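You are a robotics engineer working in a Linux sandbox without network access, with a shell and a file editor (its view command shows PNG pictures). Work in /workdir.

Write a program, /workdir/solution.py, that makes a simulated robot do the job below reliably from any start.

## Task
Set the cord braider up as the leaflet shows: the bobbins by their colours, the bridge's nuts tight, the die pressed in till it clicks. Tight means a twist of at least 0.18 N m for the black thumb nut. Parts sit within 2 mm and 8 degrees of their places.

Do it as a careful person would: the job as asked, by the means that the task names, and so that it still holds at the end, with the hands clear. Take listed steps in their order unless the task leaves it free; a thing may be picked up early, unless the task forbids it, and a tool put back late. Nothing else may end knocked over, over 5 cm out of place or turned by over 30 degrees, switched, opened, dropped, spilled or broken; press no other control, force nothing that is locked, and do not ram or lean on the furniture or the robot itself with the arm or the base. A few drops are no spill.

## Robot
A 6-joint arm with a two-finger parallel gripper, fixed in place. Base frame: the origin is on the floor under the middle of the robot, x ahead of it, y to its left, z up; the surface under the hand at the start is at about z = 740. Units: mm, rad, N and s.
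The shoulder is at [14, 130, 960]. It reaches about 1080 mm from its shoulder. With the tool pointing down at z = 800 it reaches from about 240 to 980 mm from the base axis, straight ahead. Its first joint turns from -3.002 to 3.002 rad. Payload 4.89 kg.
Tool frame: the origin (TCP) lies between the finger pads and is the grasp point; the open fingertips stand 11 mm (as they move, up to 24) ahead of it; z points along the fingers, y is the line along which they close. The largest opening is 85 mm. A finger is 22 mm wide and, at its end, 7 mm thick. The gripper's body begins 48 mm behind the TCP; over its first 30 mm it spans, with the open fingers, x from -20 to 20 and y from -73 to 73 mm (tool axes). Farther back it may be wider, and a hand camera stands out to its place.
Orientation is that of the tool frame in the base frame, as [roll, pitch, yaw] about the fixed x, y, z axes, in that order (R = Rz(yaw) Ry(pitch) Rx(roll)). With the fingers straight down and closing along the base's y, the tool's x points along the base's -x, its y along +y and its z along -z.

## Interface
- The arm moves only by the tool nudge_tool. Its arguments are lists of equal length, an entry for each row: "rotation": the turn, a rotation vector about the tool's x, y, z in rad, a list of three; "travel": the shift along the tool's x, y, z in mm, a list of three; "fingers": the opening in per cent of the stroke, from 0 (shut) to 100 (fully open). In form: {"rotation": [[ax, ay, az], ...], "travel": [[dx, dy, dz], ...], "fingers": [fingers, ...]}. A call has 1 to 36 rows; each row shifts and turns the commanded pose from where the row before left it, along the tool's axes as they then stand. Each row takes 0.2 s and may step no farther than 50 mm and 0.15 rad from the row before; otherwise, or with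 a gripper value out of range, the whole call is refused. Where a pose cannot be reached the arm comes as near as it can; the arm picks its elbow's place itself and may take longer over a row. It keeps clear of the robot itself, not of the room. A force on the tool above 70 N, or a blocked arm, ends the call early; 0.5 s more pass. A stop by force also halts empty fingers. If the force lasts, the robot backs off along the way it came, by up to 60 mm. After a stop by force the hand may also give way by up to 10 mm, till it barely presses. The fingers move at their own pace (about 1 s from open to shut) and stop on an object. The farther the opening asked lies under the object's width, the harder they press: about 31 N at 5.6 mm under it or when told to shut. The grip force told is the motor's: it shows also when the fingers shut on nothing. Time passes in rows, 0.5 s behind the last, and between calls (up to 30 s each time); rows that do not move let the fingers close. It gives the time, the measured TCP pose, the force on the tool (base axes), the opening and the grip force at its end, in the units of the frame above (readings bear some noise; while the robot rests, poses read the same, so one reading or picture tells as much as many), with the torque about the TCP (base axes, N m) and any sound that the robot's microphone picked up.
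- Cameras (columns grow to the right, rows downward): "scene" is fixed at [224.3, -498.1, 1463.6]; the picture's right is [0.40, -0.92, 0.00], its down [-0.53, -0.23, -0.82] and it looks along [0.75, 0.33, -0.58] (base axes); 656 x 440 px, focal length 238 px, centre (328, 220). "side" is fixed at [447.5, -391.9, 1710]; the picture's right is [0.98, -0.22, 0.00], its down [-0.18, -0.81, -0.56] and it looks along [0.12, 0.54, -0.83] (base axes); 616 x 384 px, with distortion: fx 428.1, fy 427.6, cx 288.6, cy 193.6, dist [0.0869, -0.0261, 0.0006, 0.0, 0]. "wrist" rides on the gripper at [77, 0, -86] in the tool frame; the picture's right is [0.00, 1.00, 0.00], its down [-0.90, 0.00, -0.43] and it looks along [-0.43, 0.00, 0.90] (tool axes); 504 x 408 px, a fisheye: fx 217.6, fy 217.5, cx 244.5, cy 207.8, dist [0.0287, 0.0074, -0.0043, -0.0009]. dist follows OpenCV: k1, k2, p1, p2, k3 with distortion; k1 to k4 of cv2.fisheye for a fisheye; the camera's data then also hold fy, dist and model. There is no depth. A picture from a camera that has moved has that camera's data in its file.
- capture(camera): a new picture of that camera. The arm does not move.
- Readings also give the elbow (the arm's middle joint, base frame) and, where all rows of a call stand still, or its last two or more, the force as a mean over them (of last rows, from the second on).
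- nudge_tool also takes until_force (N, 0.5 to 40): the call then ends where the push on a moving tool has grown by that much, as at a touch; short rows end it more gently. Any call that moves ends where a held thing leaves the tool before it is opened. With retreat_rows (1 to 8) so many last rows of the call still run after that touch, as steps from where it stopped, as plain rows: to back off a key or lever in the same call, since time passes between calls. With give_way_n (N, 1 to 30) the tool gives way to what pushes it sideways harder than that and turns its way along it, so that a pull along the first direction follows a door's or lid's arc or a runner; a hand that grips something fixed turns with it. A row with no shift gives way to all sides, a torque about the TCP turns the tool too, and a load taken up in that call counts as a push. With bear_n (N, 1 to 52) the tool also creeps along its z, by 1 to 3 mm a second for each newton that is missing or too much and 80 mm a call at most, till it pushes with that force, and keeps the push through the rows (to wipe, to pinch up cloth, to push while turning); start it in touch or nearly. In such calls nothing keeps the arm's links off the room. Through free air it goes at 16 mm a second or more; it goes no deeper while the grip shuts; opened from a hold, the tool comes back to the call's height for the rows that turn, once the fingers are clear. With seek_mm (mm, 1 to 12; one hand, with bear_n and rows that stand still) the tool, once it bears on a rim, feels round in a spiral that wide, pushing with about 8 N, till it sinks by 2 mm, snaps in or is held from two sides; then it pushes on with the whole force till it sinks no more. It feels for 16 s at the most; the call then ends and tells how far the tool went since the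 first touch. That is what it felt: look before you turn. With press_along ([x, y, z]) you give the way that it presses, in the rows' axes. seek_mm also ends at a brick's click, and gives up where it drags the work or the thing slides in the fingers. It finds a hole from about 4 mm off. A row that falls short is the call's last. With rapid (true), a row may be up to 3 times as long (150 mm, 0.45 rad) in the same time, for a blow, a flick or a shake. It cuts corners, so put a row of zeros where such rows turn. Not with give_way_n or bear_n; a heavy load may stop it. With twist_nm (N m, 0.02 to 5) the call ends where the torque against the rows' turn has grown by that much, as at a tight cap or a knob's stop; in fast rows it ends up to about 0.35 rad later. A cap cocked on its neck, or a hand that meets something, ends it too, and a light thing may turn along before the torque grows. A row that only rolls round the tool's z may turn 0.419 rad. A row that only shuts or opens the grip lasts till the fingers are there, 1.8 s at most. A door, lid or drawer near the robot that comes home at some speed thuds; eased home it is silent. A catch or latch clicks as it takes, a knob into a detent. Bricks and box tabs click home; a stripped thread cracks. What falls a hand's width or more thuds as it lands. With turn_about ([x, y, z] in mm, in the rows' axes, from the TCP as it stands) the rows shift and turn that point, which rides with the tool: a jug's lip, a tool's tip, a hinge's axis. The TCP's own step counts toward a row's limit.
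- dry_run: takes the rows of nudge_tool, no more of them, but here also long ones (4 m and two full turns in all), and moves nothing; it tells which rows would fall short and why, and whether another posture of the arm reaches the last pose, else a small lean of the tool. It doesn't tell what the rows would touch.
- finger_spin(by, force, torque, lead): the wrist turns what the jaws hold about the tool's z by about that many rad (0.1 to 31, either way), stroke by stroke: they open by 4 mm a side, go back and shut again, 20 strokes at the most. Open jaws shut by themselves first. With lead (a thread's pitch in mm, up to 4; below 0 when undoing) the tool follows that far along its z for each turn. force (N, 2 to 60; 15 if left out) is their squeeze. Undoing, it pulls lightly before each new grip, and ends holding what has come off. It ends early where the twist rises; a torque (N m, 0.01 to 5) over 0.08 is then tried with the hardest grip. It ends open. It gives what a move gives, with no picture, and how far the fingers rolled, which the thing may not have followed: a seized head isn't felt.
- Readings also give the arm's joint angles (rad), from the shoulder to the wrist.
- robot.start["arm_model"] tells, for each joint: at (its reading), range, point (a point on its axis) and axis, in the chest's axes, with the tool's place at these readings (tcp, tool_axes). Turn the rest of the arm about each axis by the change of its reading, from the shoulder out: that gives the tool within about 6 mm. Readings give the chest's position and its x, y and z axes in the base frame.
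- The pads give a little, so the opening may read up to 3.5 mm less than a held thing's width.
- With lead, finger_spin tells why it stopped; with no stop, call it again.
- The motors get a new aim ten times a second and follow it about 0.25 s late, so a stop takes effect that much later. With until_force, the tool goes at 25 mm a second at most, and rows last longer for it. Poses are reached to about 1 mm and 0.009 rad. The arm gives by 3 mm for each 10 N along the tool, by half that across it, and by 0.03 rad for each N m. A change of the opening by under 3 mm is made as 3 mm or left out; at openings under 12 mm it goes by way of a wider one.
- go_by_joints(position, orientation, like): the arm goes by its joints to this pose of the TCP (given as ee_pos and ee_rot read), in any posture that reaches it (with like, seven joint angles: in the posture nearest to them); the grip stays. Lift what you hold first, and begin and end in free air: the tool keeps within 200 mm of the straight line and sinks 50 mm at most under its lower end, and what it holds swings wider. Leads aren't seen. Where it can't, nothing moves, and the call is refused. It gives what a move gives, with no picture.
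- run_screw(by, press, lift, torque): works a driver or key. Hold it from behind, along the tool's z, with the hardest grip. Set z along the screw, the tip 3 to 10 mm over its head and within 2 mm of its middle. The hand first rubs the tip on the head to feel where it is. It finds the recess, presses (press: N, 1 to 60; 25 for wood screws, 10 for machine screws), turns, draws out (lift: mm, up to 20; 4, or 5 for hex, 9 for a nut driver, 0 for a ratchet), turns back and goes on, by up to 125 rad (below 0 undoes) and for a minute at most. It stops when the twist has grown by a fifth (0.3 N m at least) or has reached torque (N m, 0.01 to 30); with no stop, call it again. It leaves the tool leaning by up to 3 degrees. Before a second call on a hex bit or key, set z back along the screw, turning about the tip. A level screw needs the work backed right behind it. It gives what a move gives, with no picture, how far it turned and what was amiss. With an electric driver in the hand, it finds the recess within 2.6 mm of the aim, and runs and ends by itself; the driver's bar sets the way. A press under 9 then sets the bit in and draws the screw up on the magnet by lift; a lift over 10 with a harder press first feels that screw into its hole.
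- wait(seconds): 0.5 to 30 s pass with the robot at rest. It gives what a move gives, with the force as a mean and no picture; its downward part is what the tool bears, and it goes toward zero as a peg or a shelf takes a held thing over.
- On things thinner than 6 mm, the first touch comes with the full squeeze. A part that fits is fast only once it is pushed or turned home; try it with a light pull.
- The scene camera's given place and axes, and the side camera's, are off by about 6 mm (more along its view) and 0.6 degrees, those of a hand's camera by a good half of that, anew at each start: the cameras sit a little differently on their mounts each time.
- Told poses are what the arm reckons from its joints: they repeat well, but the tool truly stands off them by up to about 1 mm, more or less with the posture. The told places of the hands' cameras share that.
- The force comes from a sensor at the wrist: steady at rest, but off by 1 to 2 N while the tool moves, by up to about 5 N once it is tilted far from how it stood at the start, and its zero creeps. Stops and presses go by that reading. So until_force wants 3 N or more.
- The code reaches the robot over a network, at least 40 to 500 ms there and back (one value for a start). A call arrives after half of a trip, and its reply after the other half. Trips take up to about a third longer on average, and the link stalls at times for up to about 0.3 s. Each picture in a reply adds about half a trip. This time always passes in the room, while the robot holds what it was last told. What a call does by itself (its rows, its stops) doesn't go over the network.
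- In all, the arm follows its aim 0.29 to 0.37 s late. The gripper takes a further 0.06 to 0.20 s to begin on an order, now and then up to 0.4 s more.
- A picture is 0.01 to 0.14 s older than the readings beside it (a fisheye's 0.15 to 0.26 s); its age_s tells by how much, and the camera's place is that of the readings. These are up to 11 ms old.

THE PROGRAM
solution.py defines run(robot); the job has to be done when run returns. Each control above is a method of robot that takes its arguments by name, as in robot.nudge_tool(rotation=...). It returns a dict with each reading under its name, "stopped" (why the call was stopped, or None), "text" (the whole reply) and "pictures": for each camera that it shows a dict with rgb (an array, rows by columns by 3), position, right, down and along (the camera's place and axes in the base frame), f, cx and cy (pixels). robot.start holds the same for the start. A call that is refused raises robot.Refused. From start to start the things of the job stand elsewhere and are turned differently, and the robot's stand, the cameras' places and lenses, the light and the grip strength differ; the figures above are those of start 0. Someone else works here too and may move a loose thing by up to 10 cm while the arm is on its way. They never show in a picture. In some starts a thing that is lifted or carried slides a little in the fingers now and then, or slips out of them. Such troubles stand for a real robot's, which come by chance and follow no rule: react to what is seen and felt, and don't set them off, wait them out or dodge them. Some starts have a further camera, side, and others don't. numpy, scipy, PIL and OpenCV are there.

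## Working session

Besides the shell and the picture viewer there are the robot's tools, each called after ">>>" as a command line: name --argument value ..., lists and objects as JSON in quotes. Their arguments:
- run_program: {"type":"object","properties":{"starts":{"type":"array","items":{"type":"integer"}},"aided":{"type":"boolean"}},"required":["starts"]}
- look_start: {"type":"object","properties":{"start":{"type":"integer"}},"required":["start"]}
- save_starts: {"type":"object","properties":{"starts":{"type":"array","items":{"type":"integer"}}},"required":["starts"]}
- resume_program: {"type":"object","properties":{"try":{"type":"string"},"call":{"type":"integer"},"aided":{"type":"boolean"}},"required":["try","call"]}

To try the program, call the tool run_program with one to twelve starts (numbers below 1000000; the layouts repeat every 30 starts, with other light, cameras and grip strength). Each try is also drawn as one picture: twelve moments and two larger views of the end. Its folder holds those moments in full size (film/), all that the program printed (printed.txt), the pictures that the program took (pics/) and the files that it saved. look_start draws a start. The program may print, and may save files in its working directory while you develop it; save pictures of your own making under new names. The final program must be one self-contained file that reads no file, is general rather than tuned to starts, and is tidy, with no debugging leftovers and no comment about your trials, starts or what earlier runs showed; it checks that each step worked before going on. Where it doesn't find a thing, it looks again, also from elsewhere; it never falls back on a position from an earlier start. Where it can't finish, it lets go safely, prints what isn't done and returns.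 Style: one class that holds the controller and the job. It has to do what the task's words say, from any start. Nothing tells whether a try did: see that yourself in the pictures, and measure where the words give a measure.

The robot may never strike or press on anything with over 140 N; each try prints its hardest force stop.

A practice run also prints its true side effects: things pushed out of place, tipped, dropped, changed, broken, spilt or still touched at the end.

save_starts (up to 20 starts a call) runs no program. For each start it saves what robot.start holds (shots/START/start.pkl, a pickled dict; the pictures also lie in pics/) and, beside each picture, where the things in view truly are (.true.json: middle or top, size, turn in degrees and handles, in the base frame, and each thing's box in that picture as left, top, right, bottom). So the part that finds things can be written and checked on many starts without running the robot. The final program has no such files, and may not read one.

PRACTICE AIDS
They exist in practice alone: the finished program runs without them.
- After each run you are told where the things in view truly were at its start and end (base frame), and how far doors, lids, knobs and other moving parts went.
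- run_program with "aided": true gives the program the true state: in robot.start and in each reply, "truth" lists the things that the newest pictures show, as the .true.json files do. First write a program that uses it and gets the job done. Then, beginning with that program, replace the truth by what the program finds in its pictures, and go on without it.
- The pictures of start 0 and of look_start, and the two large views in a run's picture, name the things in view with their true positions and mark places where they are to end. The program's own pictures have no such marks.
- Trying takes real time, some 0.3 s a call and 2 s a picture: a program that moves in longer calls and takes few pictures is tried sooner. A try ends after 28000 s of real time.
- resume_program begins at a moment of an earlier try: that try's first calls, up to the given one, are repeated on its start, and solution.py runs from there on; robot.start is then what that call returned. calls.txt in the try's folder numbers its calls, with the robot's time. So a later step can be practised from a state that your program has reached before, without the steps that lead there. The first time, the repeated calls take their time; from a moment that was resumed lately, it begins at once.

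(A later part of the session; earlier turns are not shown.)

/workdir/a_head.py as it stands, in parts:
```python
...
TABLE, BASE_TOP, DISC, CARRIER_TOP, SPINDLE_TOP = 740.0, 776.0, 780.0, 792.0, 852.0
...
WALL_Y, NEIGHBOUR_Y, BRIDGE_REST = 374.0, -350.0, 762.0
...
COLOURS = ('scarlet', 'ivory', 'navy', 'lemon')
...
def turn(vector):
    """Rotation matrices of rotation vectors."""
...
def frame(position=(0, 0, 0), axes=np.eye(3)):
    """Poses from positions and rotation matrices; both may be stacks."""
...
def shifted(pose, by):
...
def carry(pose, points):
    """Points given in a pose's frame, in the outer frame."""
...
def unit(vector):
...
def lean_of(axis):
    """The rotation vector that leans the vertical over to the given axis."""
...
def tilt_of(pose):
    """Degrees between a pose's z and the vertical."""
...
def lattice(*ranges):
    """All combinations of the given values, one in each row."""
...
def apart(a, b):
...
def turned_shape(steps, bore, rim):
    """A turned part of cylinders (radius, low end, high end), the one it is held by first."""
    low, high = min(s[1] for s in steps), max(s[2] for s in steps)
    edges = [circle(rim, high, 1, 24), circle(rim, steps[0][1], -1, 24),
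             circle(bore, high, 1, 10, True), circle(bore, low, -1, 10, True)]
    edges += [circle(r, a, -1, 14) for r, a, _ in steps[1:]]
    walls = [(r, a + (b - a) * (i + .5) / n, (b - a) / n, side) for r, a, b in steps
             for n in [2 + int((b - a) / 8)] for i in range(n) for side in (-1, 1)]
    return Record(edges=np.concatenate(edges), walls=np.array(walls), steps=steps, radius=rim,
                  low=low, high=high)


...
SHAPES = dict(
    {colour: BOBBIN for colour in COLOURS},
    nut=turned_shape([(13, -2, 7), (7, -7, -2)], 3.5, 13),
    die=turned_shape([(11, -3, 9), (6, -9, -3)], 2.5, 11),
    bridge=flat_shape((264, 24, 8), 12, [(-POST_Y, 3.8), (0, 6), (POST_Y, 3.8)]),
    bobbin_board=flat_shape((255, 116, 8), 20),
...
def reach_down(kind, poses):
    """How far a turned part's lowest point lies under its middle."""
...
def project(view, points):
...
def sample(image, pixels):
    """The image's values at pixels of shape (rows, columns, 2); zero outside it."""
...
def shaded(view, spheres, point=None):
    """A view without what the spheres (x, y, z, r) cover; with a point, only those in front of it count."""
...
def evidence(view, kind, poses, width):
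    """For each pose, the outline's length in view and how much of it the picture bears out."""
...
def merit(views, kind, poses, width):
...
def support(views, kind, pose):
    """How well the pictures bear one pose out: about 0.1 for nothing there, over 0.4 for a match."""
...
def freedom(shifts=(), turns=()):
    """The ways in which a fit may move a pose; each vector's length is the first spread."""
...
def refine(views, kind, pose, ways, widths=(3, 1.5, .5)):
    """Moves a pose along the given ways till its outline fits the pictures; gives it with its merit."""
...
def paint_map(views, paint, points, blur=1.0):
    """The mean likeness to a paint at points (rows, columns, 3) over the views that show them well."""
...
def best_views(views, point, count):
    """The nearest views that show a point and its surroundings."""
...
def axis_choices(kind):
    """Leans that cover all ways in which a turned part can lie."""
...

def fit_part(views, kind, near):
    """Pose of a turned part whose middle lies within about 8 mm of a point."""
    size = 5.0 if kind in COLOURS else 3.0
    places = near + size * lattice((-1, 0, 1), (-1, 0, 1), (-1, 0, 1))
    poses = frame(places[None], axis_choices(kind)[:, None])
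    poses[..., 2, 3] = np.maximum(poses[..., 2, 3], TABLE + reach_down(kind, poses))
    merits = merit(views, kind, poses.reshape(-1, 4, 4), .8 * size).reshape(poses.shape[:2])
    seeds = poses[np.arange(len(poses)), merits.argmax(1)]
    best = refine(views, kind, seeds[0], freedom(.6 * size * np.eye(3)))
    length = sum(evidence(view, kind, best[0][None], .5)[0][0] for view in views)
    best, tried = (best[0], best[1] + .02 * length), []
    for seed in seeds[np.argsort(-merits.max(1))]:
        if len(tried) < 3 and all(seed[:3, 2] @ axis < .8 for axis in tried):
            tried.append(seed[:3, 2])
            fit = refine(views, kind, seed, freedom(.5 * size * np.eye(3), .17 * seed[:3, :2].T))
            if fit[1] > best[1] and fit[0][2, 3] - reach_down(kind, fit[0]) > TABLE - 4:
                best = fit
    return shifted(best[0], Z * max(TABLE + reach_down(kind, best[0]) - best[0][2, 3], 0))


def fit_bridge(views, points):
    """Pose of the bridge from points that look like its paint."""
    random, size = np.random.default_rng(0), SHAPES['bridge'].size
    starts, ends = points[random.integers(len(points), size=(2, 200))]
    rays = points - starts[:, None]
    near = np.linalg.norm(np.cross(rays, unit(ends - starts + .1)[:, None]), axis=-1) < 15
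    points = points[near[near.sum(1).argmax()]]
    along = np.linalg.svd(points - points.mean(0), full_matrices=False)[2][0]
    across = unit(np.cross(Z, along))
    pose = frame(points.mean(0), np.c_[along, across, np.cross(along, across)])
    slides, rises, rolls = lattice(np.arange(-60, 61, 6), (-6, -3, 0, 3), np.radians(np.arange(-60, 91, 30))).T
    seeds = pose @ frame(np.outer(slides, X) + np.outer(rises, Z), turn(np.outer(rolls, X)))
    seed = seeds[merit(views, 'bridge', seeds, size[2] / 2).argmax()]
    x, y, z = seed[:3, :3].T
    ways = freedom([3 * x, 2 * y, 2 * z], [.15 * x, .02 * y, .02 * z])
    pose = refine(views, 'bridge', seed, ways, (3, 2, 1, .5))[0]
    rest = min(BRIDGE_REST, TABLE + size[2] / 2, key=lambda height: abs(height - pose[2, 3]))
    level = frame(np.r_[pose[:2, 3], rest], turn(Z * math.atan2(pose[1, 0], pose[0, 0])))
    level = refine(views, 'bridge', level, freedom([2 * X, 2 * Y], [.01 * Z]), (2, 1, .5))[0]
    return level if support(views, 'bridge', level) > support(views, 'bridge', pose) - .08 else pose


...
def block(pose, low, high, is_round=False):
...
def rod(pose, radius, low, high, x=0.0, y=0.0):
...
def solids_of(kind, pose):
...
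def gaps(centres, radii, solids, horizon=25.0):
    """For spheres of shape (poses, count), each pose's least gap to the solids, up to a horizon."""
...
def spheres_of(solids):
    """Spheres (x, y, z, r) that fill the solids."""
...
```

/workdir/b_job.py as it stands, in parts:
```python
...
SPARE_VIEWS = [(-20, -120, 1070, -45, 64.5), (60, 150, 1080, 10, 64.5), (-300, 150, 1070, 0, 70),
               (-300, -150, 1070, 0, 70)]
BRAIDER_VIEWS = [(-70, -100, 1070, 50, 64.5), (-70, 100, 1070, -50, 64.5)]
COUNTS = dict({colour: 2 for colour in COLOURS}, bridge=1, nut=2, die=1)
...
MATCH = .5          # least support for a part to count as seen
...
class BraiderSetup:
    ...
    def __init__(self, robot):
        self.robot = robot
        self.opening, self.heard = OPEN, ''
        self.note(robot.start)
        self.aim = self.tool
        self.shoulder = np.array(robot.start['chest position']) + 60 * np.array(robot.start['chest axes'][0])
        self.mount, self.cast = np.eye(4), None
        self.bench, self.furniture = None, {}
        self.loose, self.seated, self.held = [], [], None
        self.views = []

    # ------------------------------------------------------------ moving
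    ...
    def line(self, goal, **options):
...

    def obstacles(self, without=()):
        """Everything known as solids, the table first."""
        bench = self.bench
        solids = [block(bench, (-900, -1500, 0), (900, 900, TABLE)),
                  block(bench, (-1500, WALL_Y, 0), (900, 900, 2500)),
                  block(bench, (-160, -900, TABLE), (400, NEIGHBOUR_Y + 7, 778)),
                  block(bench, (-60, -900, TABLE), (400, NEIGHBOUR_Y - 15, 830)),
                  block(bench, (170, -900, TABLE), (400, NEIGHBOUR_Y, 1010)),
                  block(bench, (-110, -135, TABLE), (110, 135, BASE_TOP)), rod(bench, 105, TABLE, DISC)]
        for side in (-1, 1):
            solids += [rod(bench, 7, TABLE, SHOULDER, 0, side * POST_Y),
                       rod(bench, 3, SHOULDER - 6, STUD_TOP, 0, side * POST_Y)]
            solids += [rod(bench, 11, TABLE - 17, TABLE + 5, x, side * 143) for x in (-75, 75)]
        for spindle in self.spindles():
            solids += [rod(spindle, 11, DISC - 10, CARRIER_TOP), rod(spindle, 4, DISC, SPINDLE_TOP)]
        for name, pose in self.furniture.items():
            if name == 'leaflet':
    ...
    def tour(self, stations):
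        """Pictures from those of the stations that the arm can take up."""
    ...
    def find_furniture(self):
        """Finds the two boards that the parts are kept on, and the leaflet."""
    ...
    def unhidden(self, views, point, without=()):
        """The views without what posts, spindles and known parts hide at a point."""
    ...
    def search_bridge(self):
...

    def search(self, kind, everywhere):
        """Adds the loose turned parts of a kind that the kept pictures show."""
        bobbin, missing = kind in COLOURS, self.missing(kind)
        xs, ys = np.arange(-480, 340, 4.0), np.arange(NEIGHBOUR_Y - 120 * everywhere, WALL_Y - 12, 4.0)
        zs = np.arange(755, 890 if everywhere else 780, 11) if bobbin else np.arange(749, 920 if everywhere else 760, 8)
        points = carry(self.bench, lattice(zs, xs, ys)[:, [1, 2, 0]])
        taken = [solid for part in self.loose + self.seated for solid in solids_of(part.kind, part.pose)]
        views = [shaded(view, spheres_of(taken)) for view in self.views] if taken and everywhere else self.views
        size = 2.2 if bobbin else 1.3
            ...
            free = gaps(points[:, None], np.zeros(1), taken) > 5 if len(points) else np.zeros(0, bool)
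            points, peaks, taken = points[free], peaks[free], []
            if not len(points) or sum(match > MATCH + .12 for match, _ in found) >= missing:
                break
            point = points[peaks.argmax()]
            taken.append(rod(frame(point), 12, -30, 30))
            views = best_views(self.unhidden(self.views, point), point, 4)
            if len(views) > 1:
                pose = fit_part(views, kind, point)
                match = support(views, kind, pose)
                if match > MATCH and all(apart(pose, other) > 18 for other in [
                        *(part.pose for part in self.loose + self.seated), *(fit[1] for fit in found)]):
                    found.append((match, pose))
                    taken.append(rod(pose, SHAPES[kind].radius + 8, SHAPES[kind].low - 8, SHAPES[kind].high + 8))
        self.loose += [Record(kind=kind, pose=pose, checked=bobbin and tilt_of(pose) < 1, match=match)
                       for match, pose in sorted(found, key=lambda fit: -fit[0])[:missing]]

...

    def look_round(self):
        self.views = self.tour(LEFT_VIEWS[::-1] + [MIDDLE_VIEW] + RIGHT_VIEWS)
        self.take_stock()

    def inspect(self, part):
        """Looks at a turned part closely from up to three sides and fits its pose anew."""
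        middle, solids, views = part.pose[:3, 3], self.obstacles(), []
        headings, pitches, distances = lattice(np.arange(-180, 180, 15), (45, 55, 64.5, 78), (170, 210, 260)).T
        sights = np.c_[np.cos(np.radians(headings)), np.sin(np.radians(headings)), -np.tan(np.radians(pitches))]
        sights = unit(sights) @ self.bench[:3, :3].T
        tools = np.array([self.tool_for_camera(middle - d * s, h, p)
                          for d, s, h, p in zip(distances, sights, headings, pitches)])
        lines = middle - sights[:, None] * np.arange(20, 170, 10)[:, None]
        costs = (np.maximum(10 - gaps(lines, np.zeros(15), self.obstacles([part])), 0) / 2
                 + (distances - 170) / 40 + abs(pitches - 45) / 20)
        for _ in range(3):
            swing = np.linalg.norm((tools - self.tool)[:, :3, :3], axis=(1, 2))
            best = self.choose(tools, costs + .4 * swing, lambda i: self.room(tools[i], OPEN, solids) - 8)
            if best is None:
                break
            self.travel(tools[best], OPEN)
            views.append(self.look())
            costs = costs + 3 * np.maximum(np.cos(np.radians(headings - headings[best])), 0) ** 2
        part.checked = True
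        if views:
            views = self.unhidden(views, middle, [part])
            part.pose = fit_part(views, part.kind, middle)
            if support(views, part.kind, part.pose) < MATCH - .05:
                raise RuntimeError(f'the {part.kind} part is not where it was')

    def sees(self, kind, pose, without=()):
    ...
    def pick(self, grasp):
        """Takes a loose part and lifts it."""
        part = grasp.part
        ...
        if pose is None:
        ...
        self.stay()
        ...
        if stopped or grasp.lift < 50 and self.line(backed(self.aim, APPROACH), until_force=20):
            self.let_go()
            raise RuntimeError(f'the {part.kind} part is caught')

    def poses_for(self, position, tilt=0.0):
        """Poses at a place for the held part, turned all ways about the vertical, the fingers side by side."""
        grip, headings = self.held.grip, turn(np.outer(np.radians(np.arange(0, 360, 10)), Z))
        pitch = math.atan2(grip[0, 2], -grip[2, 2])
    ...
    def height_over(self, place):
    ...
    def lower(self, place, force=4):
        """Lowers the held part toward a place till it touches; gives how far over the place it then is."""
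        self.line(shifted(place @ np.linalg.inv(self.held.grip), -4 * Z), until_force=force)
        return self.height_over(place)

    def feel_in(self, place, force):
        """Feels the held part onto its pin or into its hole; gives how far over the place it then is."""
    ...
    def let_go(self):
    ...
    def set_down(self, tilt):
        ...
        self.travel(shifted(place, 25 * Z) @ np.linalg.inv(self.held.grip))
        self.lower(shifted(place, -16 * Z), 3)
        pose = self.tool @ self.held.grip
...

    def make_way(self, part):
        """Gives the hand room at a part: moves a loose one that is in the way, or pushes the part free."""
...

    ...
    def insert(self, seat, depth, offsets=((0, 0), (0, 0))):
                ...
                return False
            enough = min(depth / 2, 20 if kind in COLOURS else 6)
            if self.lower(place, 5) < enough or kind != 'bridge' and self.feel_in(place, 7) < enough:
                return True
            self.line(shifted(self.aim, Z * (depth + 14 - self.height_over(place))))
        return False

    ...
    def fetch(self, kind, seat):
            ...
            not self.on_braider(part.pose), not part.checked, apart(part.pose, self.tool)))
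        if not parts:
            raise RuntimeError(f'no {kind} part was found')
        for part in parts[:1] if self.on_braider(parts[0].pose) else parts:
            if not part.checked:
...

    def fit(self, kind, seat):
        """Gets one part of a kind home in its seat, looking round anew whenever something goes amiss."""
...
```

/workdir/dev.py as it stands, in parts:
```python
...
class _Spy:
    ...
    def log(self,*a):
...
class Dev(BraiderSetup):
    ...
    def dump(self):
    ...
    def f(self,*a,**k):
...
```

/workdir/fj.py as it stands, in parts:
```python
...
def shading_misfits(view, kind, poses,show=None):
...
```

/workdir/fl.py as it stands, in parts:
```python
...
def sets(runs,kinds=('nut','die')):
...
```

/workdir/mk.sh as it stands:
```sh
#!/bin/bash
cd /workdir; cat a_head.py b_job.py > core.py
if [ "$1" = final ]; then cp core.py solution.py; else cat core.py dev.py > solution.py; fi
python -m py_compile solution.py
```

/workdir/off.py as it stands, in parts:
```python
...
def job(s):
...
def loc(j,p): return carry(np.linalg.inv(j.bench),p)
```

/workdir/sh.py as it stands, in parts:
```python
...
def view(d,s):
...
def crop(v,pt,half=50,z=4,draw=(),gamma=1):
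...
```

View /workdir/pics/x.png

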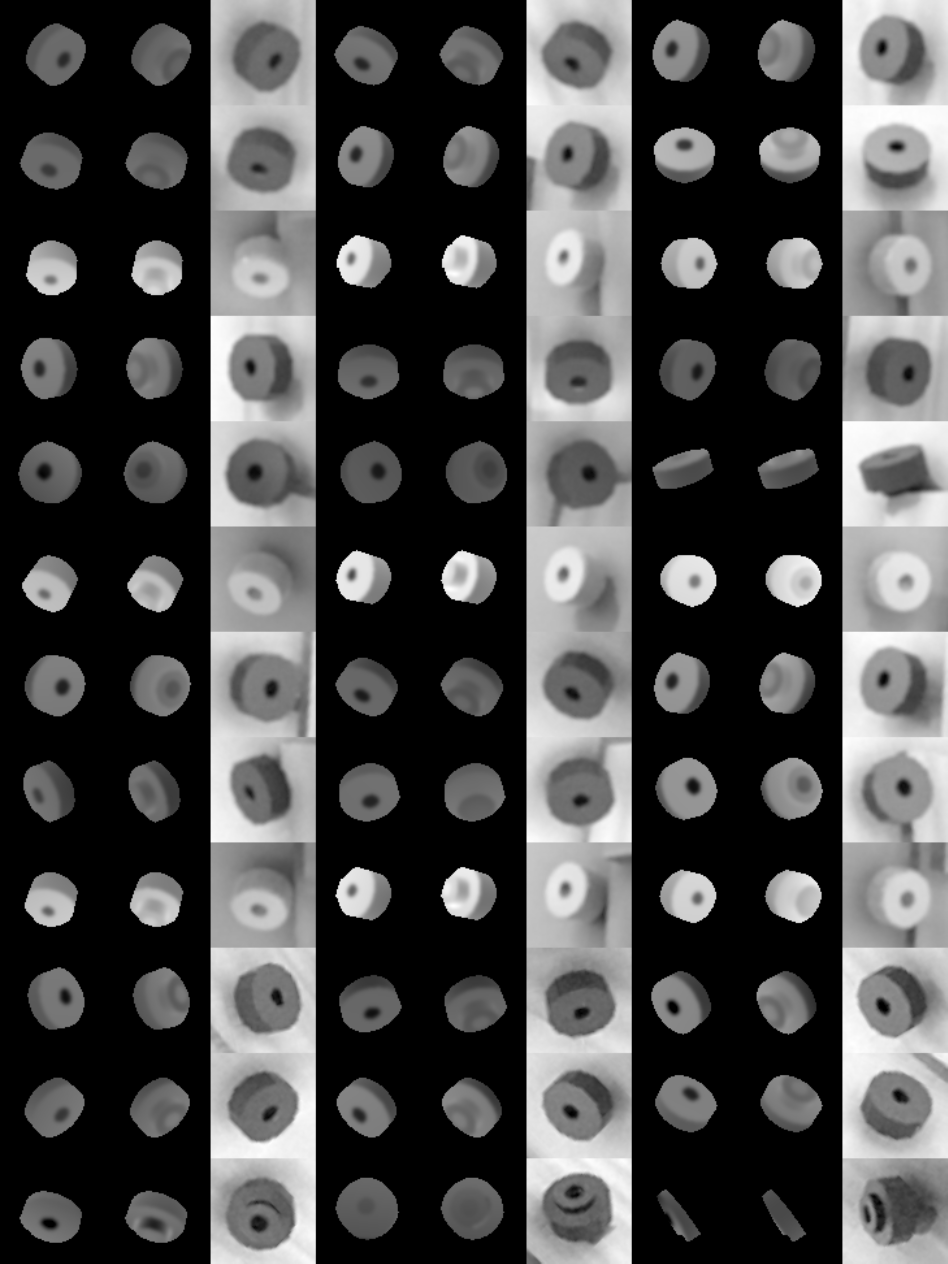

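```bash
cd /workdir && cat > t12.py <<'E'
from fj import *
for run,n,kind,pose,t,vs in sets(['020_start4','020_start0']):
    if (run[-1],n) not in (('4',317),('4',279),('0',303),('0',327)): continue
    near=pose[:3,3]; size=3; print(run,n,t['tilt'],near-t['centre'])
    places = near + size * lattice((-1, 0, 1), (-1, 0, 1), (-1, 0, 1))
    poses = frame(places[None], axis_choices(kind)[:, None]); poses[..., 2, 3] = np.maximum(poses[..., 2, 3], TABLE + reach_down(kind, poses))
    merits = merit(vs, kind, poses.reshape(-1, 4, 4), .8 * size).reshape(poses.shape[:2]); seeds = poses[np.arange(len(poses)), merits.argmax(1)]; tried=[]
    for i in np.argsort(-merits.max(1)):
        seed=seeds[i]
        if len(tried)<10 and all(seed[:3, 2] @ axis < .8 for axis in tried):
            tried.append(seed[:3,2]); f,m=refine(vs, kind, seed, freedom(.5 * size * np.eye(3), .17 * seed[:3, :2].T))
            print(f'  seed {merits[i].max():.0f} T{tilt_of(f):.0f}',f[:3,2],f[:3,3]-t['centre'],f'm {m:.0f}',np.array([shading_misfits(v,kind,[f])[0] for v in vs]).round())
E
OMP_NUM_THREADS=1 python t12.py
```

```text
020_start4 279 0 [-1.48  0.89  0.  ]
  seed 133 T180 [-0.  0. -1.] [-1.74  1.22  3.65] m 64 [57. 83. 70.]
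  seed 127 T0 [ 0. -0.  1.] [-1.78  1.23 -1.57] m 103 [12. 12.  8.]
  seed 65 T180 [-0.  0. -1.] [-1.83  1.24  3.66] m 65 [57. 83. 70.]
  seed 62 T179 [-0.    0.01 -1.  ] [-1.87  1.19  3.71] m 68 [58. 82. 70.]
  seed 60 T180 [-0.  0. -1.] [-1.82  1.3   3.64] m 65 [57. 85. 70.]
  seed 49 T1 [ 0.01 -0.    1.  ] [-1.8   1.19 -1.57] m 103 [11. 13. 10.]
  seed 40 T180 [ 0.01 -0.   -1.  ] [-1.86  1.26  3.65] m 65 [57. 85. 69.]
  seed 39 T1 [0.01 0.   1.  ] [-1.77  1.2  -1.53] m 103 [11. 15.  9.]
  seed 38 T1 [ 0.01 -0.    1.  ] [-1.83  1.21 -1.53] m 103 [11. 13.  8.]
  seed 33 T6 [0.03 0.1  0.99] [-1.74  0.95 -1.86] m 87 [13. 54. 16.]
020_start4 317 141 [-1.59  2.66 -8.49]
  seed 65 T42 [ 0.25 -0.63  0.74] [-0.78  3.71 -4.47] m -22 [ 55. 205. 204.]
  seed 41 T96 [-0.98  0.17 -0.11] [ 3.08  1.65 -2.06] m -60 [101. 162. 355.]
  seed 38 T99 [-0.16  0.97 -0.16] [-0.49 -1.16 -2.66] m -47 [ 86. 147. 303.]
  seed 35 T18 [ 0.1  -0.29  0.95] [-0.94  2.72 -4.57] m -36 [116. 197. 399.]
  seed 35 T43 [-0.36 -0.58  0.73] [-1.04  3.25 -4.19] m -11 [155. 143. 403.]
  seed 30 T47 [ 0.36 -0.63  0.69] [-0.72  3.23 -3.59] m -22 [ 68. 200. 230.]
  seed 29 T40 [-0.28 -0.58  0.76] [-0.83  3.51 -4.7 ] m -10 [152. 189. 349.]
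  seed 22 T103 [ 0.96 -0.15 -0.22] [-5.61  3.85 -2.5 ] m -61 [138. 160. 381.]
  seed 22 T45 [ 0.38 -0.6   0.71] [-0.44  2.77 -3.35] m -17 [ 86. 198. 224.]
  seed 19 T142 [ 0.15  0.6  -0.79] [-1.49  0.54 -0.68] m -9 [ 24.  44. 127.]
020_start0 303 90 [-0.33 -0.54  2.83]
  seed 65 T164 [-0.1   0.27 -0.96] [-2.   -1.24  2.94] m -27 [ 9. 17. 33.]
  seed 62 T161 [ 0.11  0.3  -0.95] [-2.18 -0.91  2.83] m -25 [10. 17. 30.]
  seed 56 T92 [ 0.19  0.98 -0.03] [-2.01 -2.98 -0.18] m -11 [12. 19. 64.]
  seed 54 T162 [ 0.12  0.28 -0.95] [-2.43 -0.92  2.61] m -23 [10. 17. 30.]
  seed 53 T93 [-1.   -0.04 -0.06] [ 0.05 -0.31  0.72] m 32 [5. 8. 8.]
  seed 45 T87 [0.33 0.94 0.05] [-2.66 -2.91 -0.33] m -11 [12. 17. 66.]
  seed 45 T144 [-0.1   0.58 -0.81] [-1.47 -1.31  2.03] m -21 [ 8. 17. 37.]
  seed 44 T44 [-0.46  0.53  0.72] [-0.8  -1.48 -1.41] m -1 [13. 21. 53.]
  seed 42 T130 [ 0.7   0.32 -0.64] [-3.86 -1.22  2.12] m -3 [11. 13. 31.]
  seed 40 T25 [ 0.33 -0.27  0.91] [-2.53  0.45 -1.78] m -12 [10. 18. 56.]
020_start0 327 90 [ 0.23  1.35 -3.22]
  seed 27 T87 [-0.72  0.69  0.05] [-0.46  0.75  1.04] m 2 [ 1. 21.  2.]
  seed 18 T53 [0.8  0.03 0.6 ] [-2.84  1.79 -0.29] m -43 [ 6. 26. 22.]
  seed 15 T134 [ 0.55  0.46 -0.69] [-2.44  0.51  2.54] m -53 [11. 32.  9.]
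  seed 12 T71 [0.85 0.4  0.33] [-3.22  0.53 -0.64] m -51 [15. 32. 19.]
  seed 9 T135 [ 0.55  0.44 -0.71] [-2.66  0.86  2.78] m -56 [12. 31.  9.]
  seed 3 T135 [ 0.54  0.46 -0.7 ] [-2.41  0.52  2.79] m -51 [11. 33.  9.]
  seed 3 T21 [ 0.32 -0.15  0.93] [-1.26  1.49 -2.16] m -61 [15. 27. 20.]
  seed 1 T49 [-0.49  0.58  0.65] [ 0.47 -0.82 -1.72] m -53 [17. 46. 24.]
  seed -0 T87 [-0.68  0.73  0.05] [-0.6   0.18  0.75] m 1 [ 1. 19.  2.]
  seed -1 T135 [ 0.54  0.47 -0.7 ] [-2.42  0.42  2.63] m -52 [11. 32.  8.]
```

```bash
cd /workdir && python - <<'E'
a=open('a_head.py').read()
old=a[a.index("def fit_part("):a.index("def fit_bridge(")]
new='''def faces_met(shape, eye, rays):
    """Which face of a turned part each ray meets, as weights: each step's end and wall, then the bore."""
    nearest = np.full(rays.shape[:2], np.inf)
    weights = np.zeros(rays.shape[:2] + (4 * len(shape.steps) + 1,), np.float32)
    square, half = (rays[..., :2] ** 2).sum(-1) + 1e-9, rays[..., :2] @ eye[:2]
    for index, (radius, *ends) in enumerate(shape.steps):
        low, high = np.sort((np.reshape(ends, (2, 1, 1)) - eye[2]) / (rays[..., 2] + 1e-9), 0)
        root = np.sqrt(np.maximum(half ** 2 - square * (eye[:2] @ eye[:2] - radius ** 2), 0))
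        enter = np.maximum(low, (-half - root) / square)
        hit = (enter < np.minimum(high, (root - half) / square)) & (enter < nearest)
        x, y, _ = (eye + rays[hit] * enter[hit, None]).T
        wall, bore = enter[hit] > low[hit], np.hypot(x, y) < shape.bore
        nearest[hit], weights[hit] = enter[hit], 0
        weights[hit, 4 * index:4 * index + 4] = np.c_[~wall & ~bore, wall, wall * x / radius, wall * y / radius]
        weights[hit, -1] = bore
    return weights, np.isfinite(nearest)


def shading_misfit(view, kind, pose):
    """How much of the light and shade within a turned part's outline its faces leave unexplained."""
    eye, steps = view.pose[:3, 3], np.arange(-20, 20.1, .5)
    facing = frame(pose[:3, 3], turn(lean_of(unit(eye - pose[:3, 3]))))
    points = carry(facing, lattice(steps, steps, [0])).reshape(len(steps), -1, 3)
    pixels, blur = project(view, points), 1.9 * apart(view.pose, pose) / view.f
    weights, hit = faces_met(SHAPES[kind], carry(np.linalg.inv(pose), eye), (points - eye) @ pose[:3, :3])
    inside = cv2.GaussianBlur(hit * sample(view.clear, pixels), (0, 0), blur) > .98
    if not inside.any():
        return 0.0
    light = sample(view.rgb, pixels).mean(-1)[inside]
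    terms = np.c_[cv2.GaussianBlur(weights, (0, 0), blur)[inside], np.argwhere(inside) / len(steps) - .5]
    return float(((light - terms @ np.linalg.lstsq(terms, light, rcond=.01)[0]) ** 2).sum() / (light.mean() + 4) ** 2)


def fit_part(views, kind, near, tries):
    """Pose of a turned part whose middle lies within about 10 mm of a point, from so many first guesses."""
    size = 5.0 if kind in COLOURS else 3.0
    for _ in range(2):
        poses = frame(near + size * lattice((-1, 0, 1), (-1, 0, 1), (-1, 0, 1)), axis_choices(kind)[:, None])
        poses[..., 2, 3] = np.maximum(poses[..., 2, 3], TABLE + reach_down(kind, poses))
        merits = np.array([merit(views, kind, row, .8 * size) for row in poses])
        seeds = poses[np.arange(len(poses)), merits.argmax(1)]
        ranked = seeds[np.argsort(-merits.max(1))]
        near = ranked[:8, :3, 3].mean(0)
    upright, score = refine(views, kind, seeds[0], freedom(.6 * size * np.eye(3)))
    fits, tried = [(upright, score + .02 * sum(evidence(view, kind, upright[None], .5)[0][0] for view in views))], []
    for seed in ranked:
        if len(tried) < tries and all(seed[:3, 2] @ axis < .8 for axis in tried):
            tried.append(seed[:3, 2])
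            fits.append(refine(views, kind, seed, freedom(.5 * size * np.eye(3), .17 * seed[:3, :2].T)))
    poses = np.array([pose for pose, _ in fits])
    sunk = np.maximum(TABLE + reach_down(kind, poses) - poses[:, 2, 3], 0)
    best = np.argmax([score - 30 * max(depth - 3, 0) - sum(shading_misfit(view, kind, pose) for view in views
                                                           if kind not in COLOURS)
                      for (pose, score), depth in zip(fits, sunk)])
    return shifted(poses[best], Z * sunk[best])


'''
a=a.replace(old,new).replace("steps=steps, radius=rim,\n                  low=low","steps=steps, radius=rim,\n                  bore=bore, low=low")
open('a_head.py','w').write(a)
b=open('b_job.py').read()
b=b.replace("pose = fit_part(views, kind, point)","pose = fit_part(views, kind, point, 3)").replace("fit_part(views, part.kind, middle)","fit_part(views, part.kind, middle, 16)")
old=b[b.index("        self.let_go()\n        part = Record(kind=kind, pose=pose, checked=False)"):b.index("    def make_way(")]
new='''        self.let_go()
        if kind == 'bridge':
            pose = frame(np.r_[pose[:2, 3], TABLE - SHAPES[kind].low], turn(Z * math.atan2(pose[1, 0], pose[0, 0])))
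        self.loose.append(Record(kind=kind, pose=pose, checked=kind == 'bridge'))

'''
b=b.replace(old,new)
open('b_job.py','w').write(b)
E
./mk.sh; cat > t14.py <<'E'
from fl import *
import time
runs=sys.argv[1:] or [os.path.basename(p) for p in sorted(glob.glob('runs/0[12]*')) if os.path.exists(p+'/shots.pkl')]
for run,n,kind,pose,t,vs in sets(runs):
    c=time.time(); a=fit_part(vs,kind,pose[:3,3],16); e=a[:3,3]-t['centre']
    print(run,n,kind,t['tilt'],f'T{tilt_of(a):.0f} {support(vs,kind,a):.2f}',e,np.array([shading_misfit(v,kind,a) for v in vs]).round(),f'{time.time()-c:.1f}s','BAD' if abs(tilt_of(a)-t['tilt'])>8 or np.linalg.norm(e)>3 else '')
E
export OMP_NUM_THREADS=1; python t14.py
```

```text
018_start0 474 die 90 T94 0.66 [ 0.1  -0.06  0.89] [10.  6.  8.] 1.9s 
018_start14 321 die 0 T0 0.64 [ 0.59 -0.39  0.03] [ 8. 10.  8.] 1.8s 
020_start0 242 nut 0 T0 0.76 [0.34 0.12 0.43] [16.  7.  9.] 1.6s 
020_start0 273 nut 0 T0 0.82 [ 0.08 -0.19  0.7 ] [11.  6. 24.] 1.4s 
020_start0 303 die 90 T94 0.63 [ 0.32 -0.25  0.53] [6. 6. 7.] 1.4s 
020_start0 327 die 90 T89 0.58 [-0.45  0.45  1.15] [ 1. 12.  3.] 1.4s 
020_start16 275 nut 0 T0 0.58 [-1.63 -0.43 -0.84] [ 8.  4. 11.] 1.4s 
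020_start16 307 nut 0 T0 0.70 [-2.84  0.53  0.  ] [10.  5. 20.] 1.4s 
020_start16 358 die 5 T4 0.67 [-1.8  -0.39  0.4 ] [ 5. 12.  6.] 1.4s 
020_start23 211 nut 0 T0 0.59 [-0.68  0.21 -0.19] [10.  8. 17.] 1.5s 
020_start23 242 nut 40 T39 0.65 [-0.61 -0.43  0.05] [ 6. 10. 11.] 1.5s 
020_start23 290 die 0 T0 0.68 [-0.82 -0.32  0.65] [4. 6. 3.] 1.5s 
020_start28 415 nut 0 T0 0.64 [-0.75  0.37  0.  ] [11. 15. 12.] 1.5s 
020_start28 447 nut 15 T14 0.63 [-0.45 -0.08 -0.48] [20.  5.  5.] 1.5s 
020_start28 493 die 0 T0 0.69 [-0.32  0.12  0.  ] [ 6. 22.  5.] 1.5s 
020_start4 222 nut 0 T0 0.66 [-1.4   1.27 -1.48] [13. 12.  8.] 1.5s 
020_start4 279 nut 0 T0 0.64 [-1.77  1.22  0.  ] [35. 48. 25.] 1.4s 
020_start4 317 nut 141 T141 0.54 [-1.46  0.54 -0.69] [14. 29. 82.] 1.5s 
```

```bash
cd /workdir && python - <<'E'
b=open('b_job.py').read()
old=b[b.index("    def search(self, kind, everywhere):"):b.index("    def look_round(")]
new='''    def search(self, kind, everywhere, least):
        """Adds the loose turned parts of a kind that the kept pictures show with at least some support."""
        bobbin, missing = kind in COLOURS, self.missing(kind)
        xs, ys = np.arange(-480, 340, 4.0), np.arange(NEIGHBOUR_Y - 120 * everywhere, WALL_Y - 12, 4.0)
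        zs = np.arange(755, 890 if everywhere else 780, 11) if bobbin else np.arange(749, 920 if everywhere else 760, 8)
        taken = [solid for part in self.loose + self.seated for solid in solids_of(part.kind, part.pose)]
        covers, size, found = spheres_of(taken) if taken and everywhere else np.zeros((0, 4)), 2.2 if bobbin else 1.3, []
        for z in zs:
            points = carry(self.bench, lattice(xs, ys, [z])).reshape(len(xs), len(ys), 3)
            paint = paint_map([shaded(view, covers[covers[:, 2] > z - 4]) for view in self.views], kind, points)
            peaks = cv2.GaussianBlur(paint, (0, 0), size) - .8 * cv2.GaussianBlur(paint, (0, 0), 3 * size)
            borne = (z < 800) | (np.linalg.norm((points - self.bench[:3, 3])[..., :2], axis=-1) < 150)
            found.append(np.c_[points[borne & (peaks > .12)], peaks[borne & (peaks > .12)]])
        spots, found = np.concatenate(found), []
        taken += [block(self.furniture['leaflet'], (-175, -222, -150), (155, 222, 8)),
                  block(self.bench, (-112, -137, 0), (112, 137, BASE_TOP if everywhere else 900))]
        taken += [rod(frame(part.pose[:3, 3]), 12, -15, 15) for part in self.phantoms if part.kind == kind]
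        for _ in range(missing + 3 + 5 * everywhere):
            spots, taken = spots[gaps(spots[:, None, :3], np.zeros(1), taken) > 3] if len(spots) else spots, []
            if not len(spots) or sum(match > MATCH + .15 for match, _ in found) >= missing:
                break
            point = spots[spots[:, 3].argmax(), :3]
            taken.append(rod(frame(point), 14, -30, 30))
            views = best_views(self.unhidden(self.views, point), point, 4)
            if len(views) > 1:
                pose = fit_part(views, kind, point, 3)
                match = support(views, kind, pose)
                if hasattr(self,'cands'): self.cands.append((kind,pose,match,[shading_misfit(v,kind,pose) for v in views] if not bobbin else [0]))
                if match > least and all(apart(pose, other) > 18 for other in [
                        *(part.pose for part in self.loose + self.seated), *(fit[1] for fit in found)]):
                    found.append((match, pose))
                    taken.append(rod(pose, SHAPES[kind].radius + 10, SHAPES[kind].low - 10, SHAPES[kind].high + 10))
        self.loose += [Record(kind=kind, pose=pose, checked=bobbin and tilt_of(pose) < 1, match=match)
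                       for match, pose in sorted(found, key=lambda fit: -fit[0])[:missing]]

    def take_stock(self):
        """Finds all loose parts in the kept pictures, and looks from more places for any that are missing."""
        self.loose = []
        for everywhere, stations, least in ((False, [], MATCH + .1), (True, BRAIDER_VIEWS, MATCH + .1),
                                            (True, SPARE_VIEWS, MATCH)):
            if any(map(self.missing, COUNTS)):
                self.views += self.tour(stations)
            for kind in filter(self.missing, COUNTS):
                if kind == 'bridge':
                    self.search_bridge()
                else:
                    self.search(kind, everywhere, least)

'''
b=b.replace(old,new).replace("self.views = []\n","self.views, self.phantoms = [], []\n")
b=b.replace("""            if support(views, part.kind, part.pose) < MATCH - .05:
""","""            if support(views, part.kind, part.pose) < MATCH - .05:
                self.phantoms.append(Record(kind=part.kind, pose=frame(middle)))
""").replace("""        if not parts:
            raise""","""        if not parts:
            self.phantoms = []
            raise""")
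open('b_job.py','w').write(b)
E
./mk.sh; cat > t15.py <<'E'
from off import *
import resource
for s in map(int,sys.argv[1:]):
    j=job(s); j.find_furniture(); t=time.time(); j.cands=[]; j.take_stock(); o=f'{s} {time.time()-t:.0f}s {resource.getrusage(0).ru_maxrss//1000}M '
    pickle.dump((j.furniture,j.loose),open(f'v/stock{s}.pkl','wb'))
    if len(j.loose)!=12: o+=f'N={len(j.loose)} '
    for p in j.loose:
        tr=min([t for t in j.truth if t[0]==p.kind],key=lambda t:np.linalg.norm(t[1]-p.pose[:3,3])); e=np.linalg.norm(tr[1]-p.pose[:3,3]); ti=tilt_of(p.pose); ti=min(ti,180-ti) if p.kind in COLOURS+('bridge',) else ti
        if e>4.5 or abs(ti-tr[2])>15: o+=f'[{p.kind} e{e:.0f} T{ti:.0f}/{tr[2]}] '
    for k,p,m,sh in j.cands:
        e=min(np.linalg.norm(t[1]-p[:3,3]) for t in j.truth if t[0]==k)
        if (e<10)!=(m>.62 if e<10 else m>.45): o+=f'{"T" if e<10 else "F"}:{k}{m:.2f}/{np.mean(sh):.0f} '
    print(o,flush=True)
E
export OMP_NUM_THREADS=1; python t15.py $(seq 0 2 29) > o1.txt & python t15.py $(seq 1 2 29) > o2.txt; wait; sort -n o1.txt o2.txt
```

```text
0 6s 272M 
1 6s 270M 
2 7s 275M 
3 8s 279M 
4 11s 277M 
5 10s 279M 
6 10s 281M [die e2 T72/90] 
7 10s 281M 
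8 10s 281M 
9 10s 281M 
10 12s 281M 
11 11s 281M 
12 11s 281M 
13 11s 281M 
14 10s 282M 
15 13s 281M [navy e5 T80/90] T:navy0.58/0 T:navy0.60/0 T:navy0.60/0 
16 13s 282M T:lemon0.60/0 
17 10s 281M 
18 10s 282M 
19 44s 281M T:scarlet0.59/0 T:ivory0.60/0 T:ivory0.60/0 F:ivory0.49/0 T:navy0.58/0 T:navy0.58/0 T:navy0.58/0 T:ivory0.59/0 T:ivory0.60/0 T:ivory0.60/0 F:ivory0.49/0 T:ivory0.59/0 F:ivory0.59/0 F:ivory0.59/0 T:navy0.58/0 T:navy0.58/0 T:navy0.58/0 T:navy0.58/0 T:navy0.52/0 T:navy0.56/0 T:navy0.58/0 T:ivory0.59/0 F:ivory0.49/0 T:ivory0.59/0 F:ivory0.59/0 F:ivory0.59/0 F:ivory0.53/0 T:ivory0.46/0 F:ivory0.51/0 T:navy0.58/0 T:navy0.58/0 
20 10s 282M 
21 13s 285M 
22 10s 282M 
23 14s 285M [nut e3 T157/40] T:navy0.62/0 T:navy0.44/0 
24 11s 282M 
25 11s 285M 
26 11s 283M 
27 8s 287M T:ivory0.62/0 
28 11s 283M 
29 7s 287M 
```

```bash
cd /workdir && cat > t12.py <<'E'
from off import *
j=job(19); j.find_furniture(); j.cands=[]; j.take_stock(); ims=[]
import sh
seen=[]
for k,p,m,_ in j.cands:
    e=min(np.linalg.norm(t[1]-p[:3,3]) for t in j.truth if t[0]==k)
    if k in('ivory','navy','scarlet') and m>.48 and all(apart(p,q)>8 for q in seen):
        seen.append(p); print(k,loc(j,p[:3,3]),f'T{tilt_of(p):.0f} {m:.2f} e{e:.0f}')
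        vs=best_views(j.views,p[:3,3],4); ims.append(np.hstack([sh.crop(v,p[:3,3],32,3,[(k,p,(0,255,0))]) for v in (vs*2)[:3]]))
ims+= [0*ims[0]]*(len(ims)%2)
cv2.imwrite('pics/x.png',np.vstack([np.hstack(ims[i:i+2]) for i in range(0,len(ims),2)])[...,::-1])
E
OMP_NUM_THREADS=1 python t12.py
```

```text
scarlet [ 28.47 294.14 773.85] T0 0.71 e3
scarlet [ -1.7  174.16 755.79] T88 0.65 e1
ivory [-76.53 306.41 776.27] T0 0.68 e0
ivory [162.09 235.87 756.17] T92 0.60 e2
ivory [150.53 235.86 757.08] T86 0.49 e11
navy [-66.93 152.58 769.98] T9 0.58 e1
navy [195.84 294.7  768.  ] T0 0.74 e2
ivory [  -3.71 -403.07  797.28] T45 0.49 e662
ivory [   0.08 -484.75  777.7 ] T45 0.59 e739
ivory [  -6.08 -467.86  786.02] T39 0.59 e725
ivory [   3.89 -422.47  779.08] T57 0.53 e678
ivory [ 192.79 -406.2   777.58] T31 0.51 e644
```

View /workdir/pics/x.png

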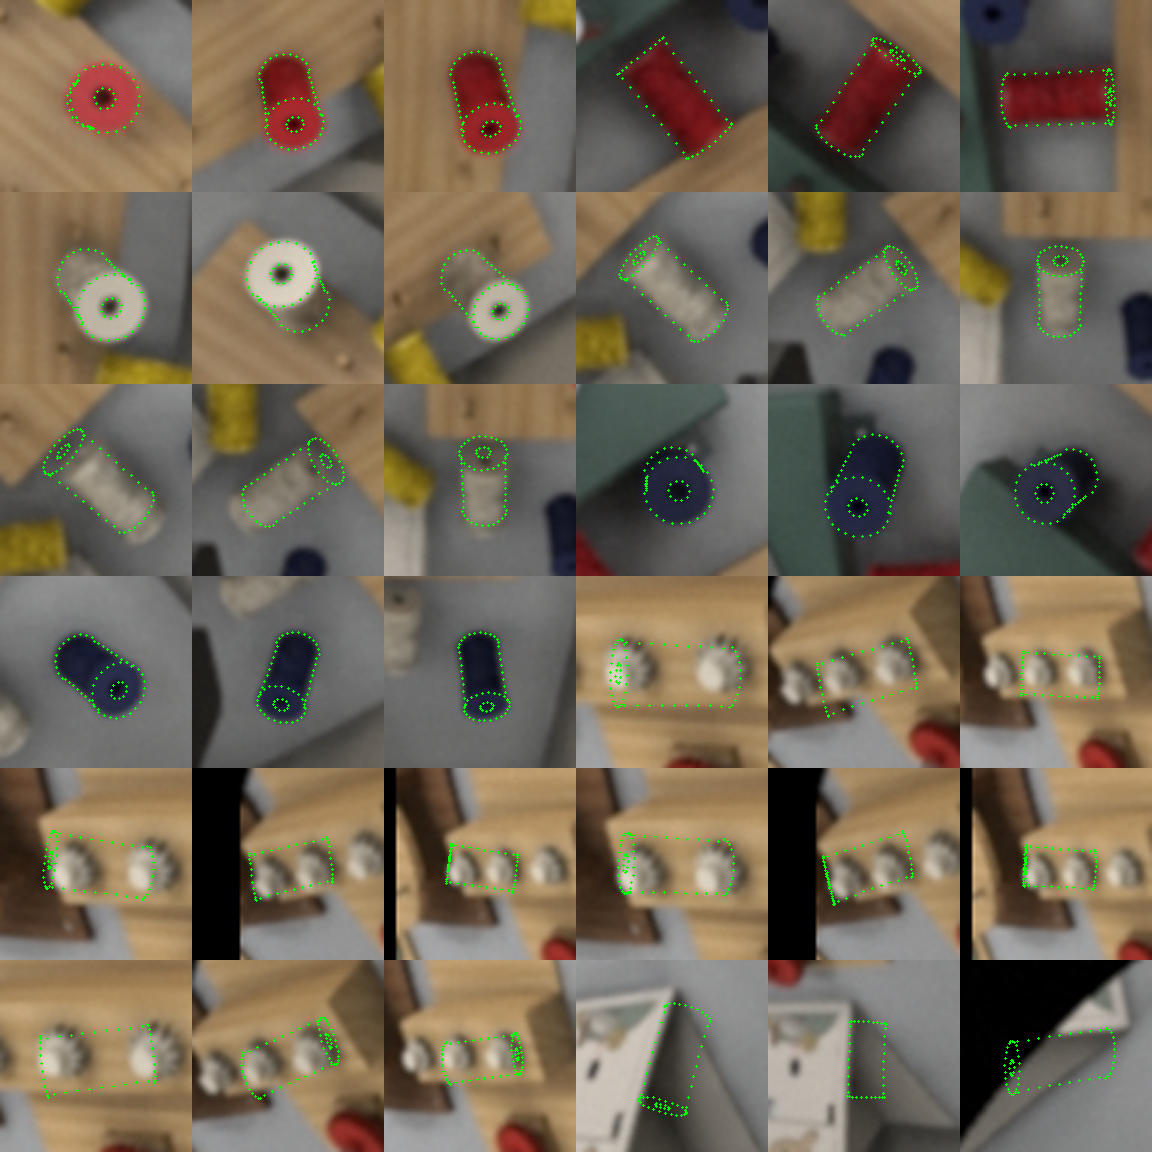

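```bash
cd /workdir && cat > t12.py <<'E'
from off import *
ims=[]
for s in (0,4,9,14,19,28):
    j=job(s); xs,ys=np.arange(400,-400,-1.6),np.arange(-150,-620,-1.5); pts=carry(j.bench,lattice(xs,ys,[744])).reshape(len(xs),len(ys),3)
    tot=0;cnt=1e-6
    for v in j.views:
        px=project(v,pts); w=sample(v.clear,px)*(200/np.linalg.norm(pts-v.pose[:3,3],axis=-1))**16; tot=tot+w[...,None]*sample(v.rgb,px); cnt=cnt+w
    im=np.clip(tot/cnt[...,None],0,255).astype(np.uint8).copy()
    for u in range(-300,400,100): cv2.line(im,(0,int((400-u)/1.6)),(400,int((400-u)/1.6)),(0,255,0) if u else (255,0,0),1)
    for v in (-250,-350,-450): cv2.line(im,(int((-150-v)/1.5),0),(int((-150-v)/1.5),600),(0,255,0),1)
    ims.append(im)
cv2.imwrite('pics/x.png',np.vstack([np.hstack(ims[:3]),np.hstack(ims[3:])])[...,::-1])
E
OMP_NUM_THREADS=1 python t12.py
```

```text
(no output)
```

View /workdir/pics/x.png

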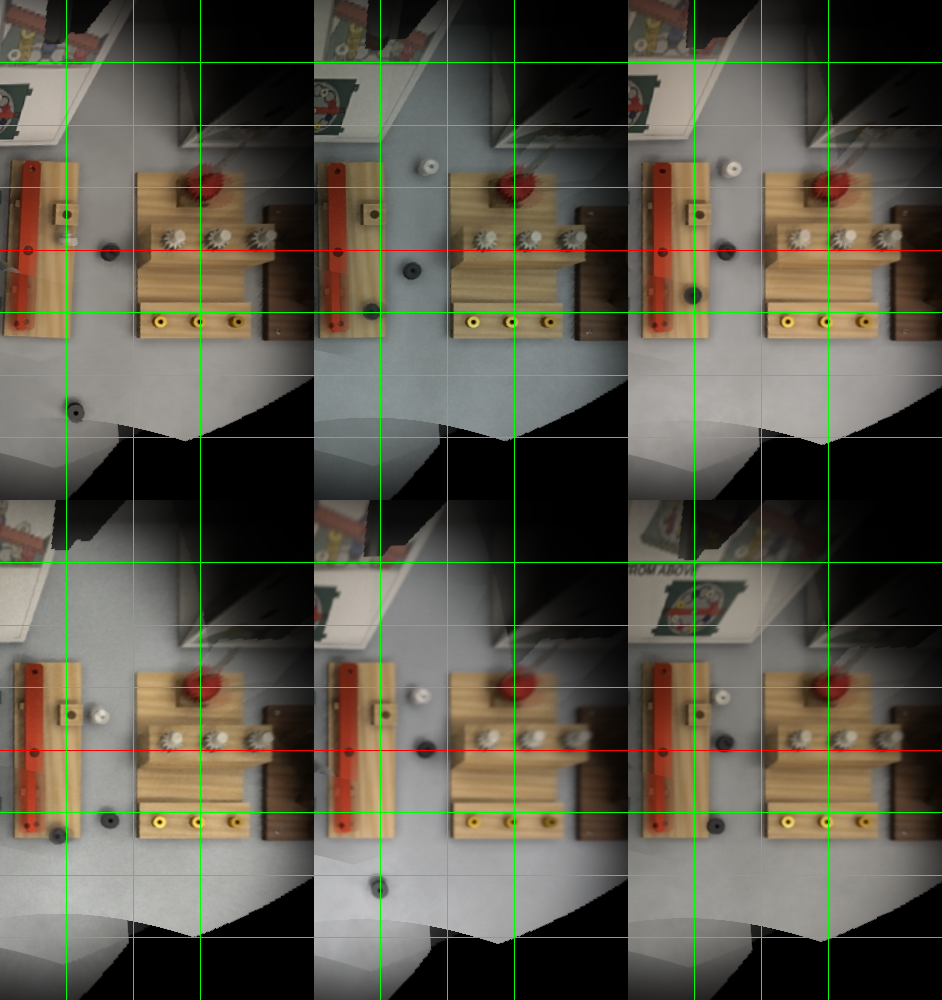

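```bash
cd /workdir && python - <<'E'
b=open('b_job.py').read()
old=b[b.index("    def obstacles("):b.index("                  block(bench, (-110, -135, TABLE)")]
new='''    def neighbours(self):
        """Solids round what stands to the right of the work: a board, the parts on it and another leaflet."""
        return [block(self.bench, (-150, -900, TABLE), (132, NEIGHBOUR_Y + 3, 780)),
                block(self.bench, (-60, -900, TABLE), (132, NEIGHBOUR_Y - 10, 830)),
                block(self.bench, (155, -900, TABLE), (400, NEIGHBOUR_Y - 55, 1010))]

    def obstacles(self, without=()):
        """Everything known as solids, the table first."""
        bench = self.bench
        solids = [block(bench, (-900, -1500, 0), (900, 900, TABLE)),
                  block(bench, (-1500, WALL_Y, 0), (900, 900, 2500)), *self.neighbours(),
'''
b=b.replace(old,new)
b=b.replace("""        taken += [block(self.furniture['leaflet'], (-175, -222, -150), (155, 222, 8)),
""","""        taken += [block(self.furniture['leaflet'], (-175, -222, -150), (155, 222, 8)), *self.neighbours(),
""")
b=b.replace("""        for everywhere, stations, least in ((False, [], MATCH + .1), (True, BRAIDER_VIEWS, MATCH + .1),
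                                            (True, SPARE_VIEWS, MATCH)):
""","""        for everywhere, stations, margin in ((False, [], .11), (True, BRAIDER_VIEWS, .11), (True, SPARE_VIEWS, 0)):
""").replace("self.search(kind, everywhere, least)","self.search(kind, everywhere, MATCH + margin * (kind not in COLOURS))")
b=b.replace("""                if hasattr(self,'cands'): self.cands.append((kind,pose,match,[shading_misfit(v,kind,pose) for v in views] if not bobbin else [0]))
""","")
old=b[b.index("            enough = min(depth / 2"):b.index("            self.line(shifted(self.aim, Z * (depth + 14")]
new='''            enough, height = min(depth / 2, 20 if kind in COLOURS else 6), self.lower(place, 5)
            if height > enough and kind != 'bridge':
                height = self.feel_in(place, 7)
            if height < enough and (kind != 'nut' or height > -3.3):
                return True
'''
b=b.replace(old,new)
b=b.replace("self.line(shifted(self.aim, Z * (depth + 14 - self.height_over(place))))","self.line(shifted(self.aim, Z * (depth + 14 - height)))")
open('b_job.py','w').write(b)
E
grep -h -A3 -E 'hover -> \[.*(911|901)\. \]' runs/0{18,19,20}*/log.txt | grep -E 'lower|feel_in' | awk '{print $3,$5}' | tr '\n' ' '; echo; grep -h -E '^\[[0-9]+ [0-9]+s\] +(lower|feel_in|hover)' runs/0{18,19,20}*/log.txt | awk '{printf "%s %s; ", $3, ($3=="hover"? $(NF-2):$5)}' | sed 's/hover/\n/g' | grep -v 820 | tr '\n' '|' | cut -c1-1800
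```

```text
| in; lower 15.88; | ->; lower 6.20; | in; | 0.; lower -3.08; | -120.; lower -1.39; | -120.; lower 6.69; feel_in -0.99; | 120.; lower 5.46; feel_in -2.12; lower 3.78; | ->; lower 2.60; | ->; lower 3.06; | 0.; lower -1.91; | -0.; lower -0.36; | -120.; lower 6.06; feel_in -0.64; | 120.; lower -0.13; | ->; lower 3.15; | ->; lower 2.74; | -0.; lower 14.33; feel_in 8.24; | ->; lower -1.85; | ->; lower 3.46; | ->; lower 3.03; | ->; lower 2.96; | ->; lower 2.69; | ->; lower 2.81; | -0.; lower 17.40; | -0.; lower -3.00; | -120.; lower 6.31; feel_in -0.69; | 120.; lower 4.16; feel_in -2.94; lower 2.56; | ->; lower 3.20; | ->; lower 2.18; | ->; lower 2.58; | ->; lower 2.97; | ->; lower 4.33; | ->; lower 2.67; | ->; lower 3.11; | in; | 0.; lower -2.26; | -120.; lower 0.55; | 120.; lower 0.66; lower 11.40; lower 15.30; | 0.; lower 6.10; feel_in 1.89; | 0.; lower -2.91; | -120.; lower 6.05; feel_in 0.15; | 120.; lower 0.12; lower 15.85; | 0.; lower 2.55; | 0.; lower -2.61; | -120.; lower -0.51; lower 14.30; | 120.; lower 0.38; | 0.; lower 2.01; | in; | 0.; lower -2.81; | -120.; lower -1.01; lower 13.86; | 120.; lower 0.69; lower 12.94; | 0.; lower 4.95; feel_in 0.66; | -0.; lower 16.71; | -0.; lower 11.26; | 894.; lower -3.53; | -120.; lower -0.65; | in; lower 12.69; | 120.; lower 5.80; feel_in -8.20; |grep: runs/019*/log.txt: No such file or directory
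grep: runs/019*/log.txt: No such file or directory
```

```bash
cd /workdir && python - <<'E'
b=open('b_job.py').read()
b=b.replace("np.linalg.inv(self.held.grip), -4 * Z), until_force=force)","np.linalg.inv(self.held.grip), -7 * Z), until_force=force)").replace("height > -3.3","height > -5").replace("self.lower(shifted(place, -16 * Z), 3)","self.lower(shifted(place, -13 * Z), 3)")
open('b_job.py','w').write(b)
E
./mk.sh; cat > lg.sh <<'E'
#!/bin/bash
# short digest of a run's logs
for f in /workdir/runs/$1*/log.txt; do echo "== $f $(tail -1 $f | cut -d' ' -f1,2)"; grep -E 'RAISED|INJECT|REFUSED|Error|limit|blocked|>> (set_down|make_way)|review|feel_in' $f | grep -v -E '^\S+ \S+ +(fit) RAISED' | cut -c1-${2:-150}; done
E
chmod +x lg.sh
```

```text
(no output)
```

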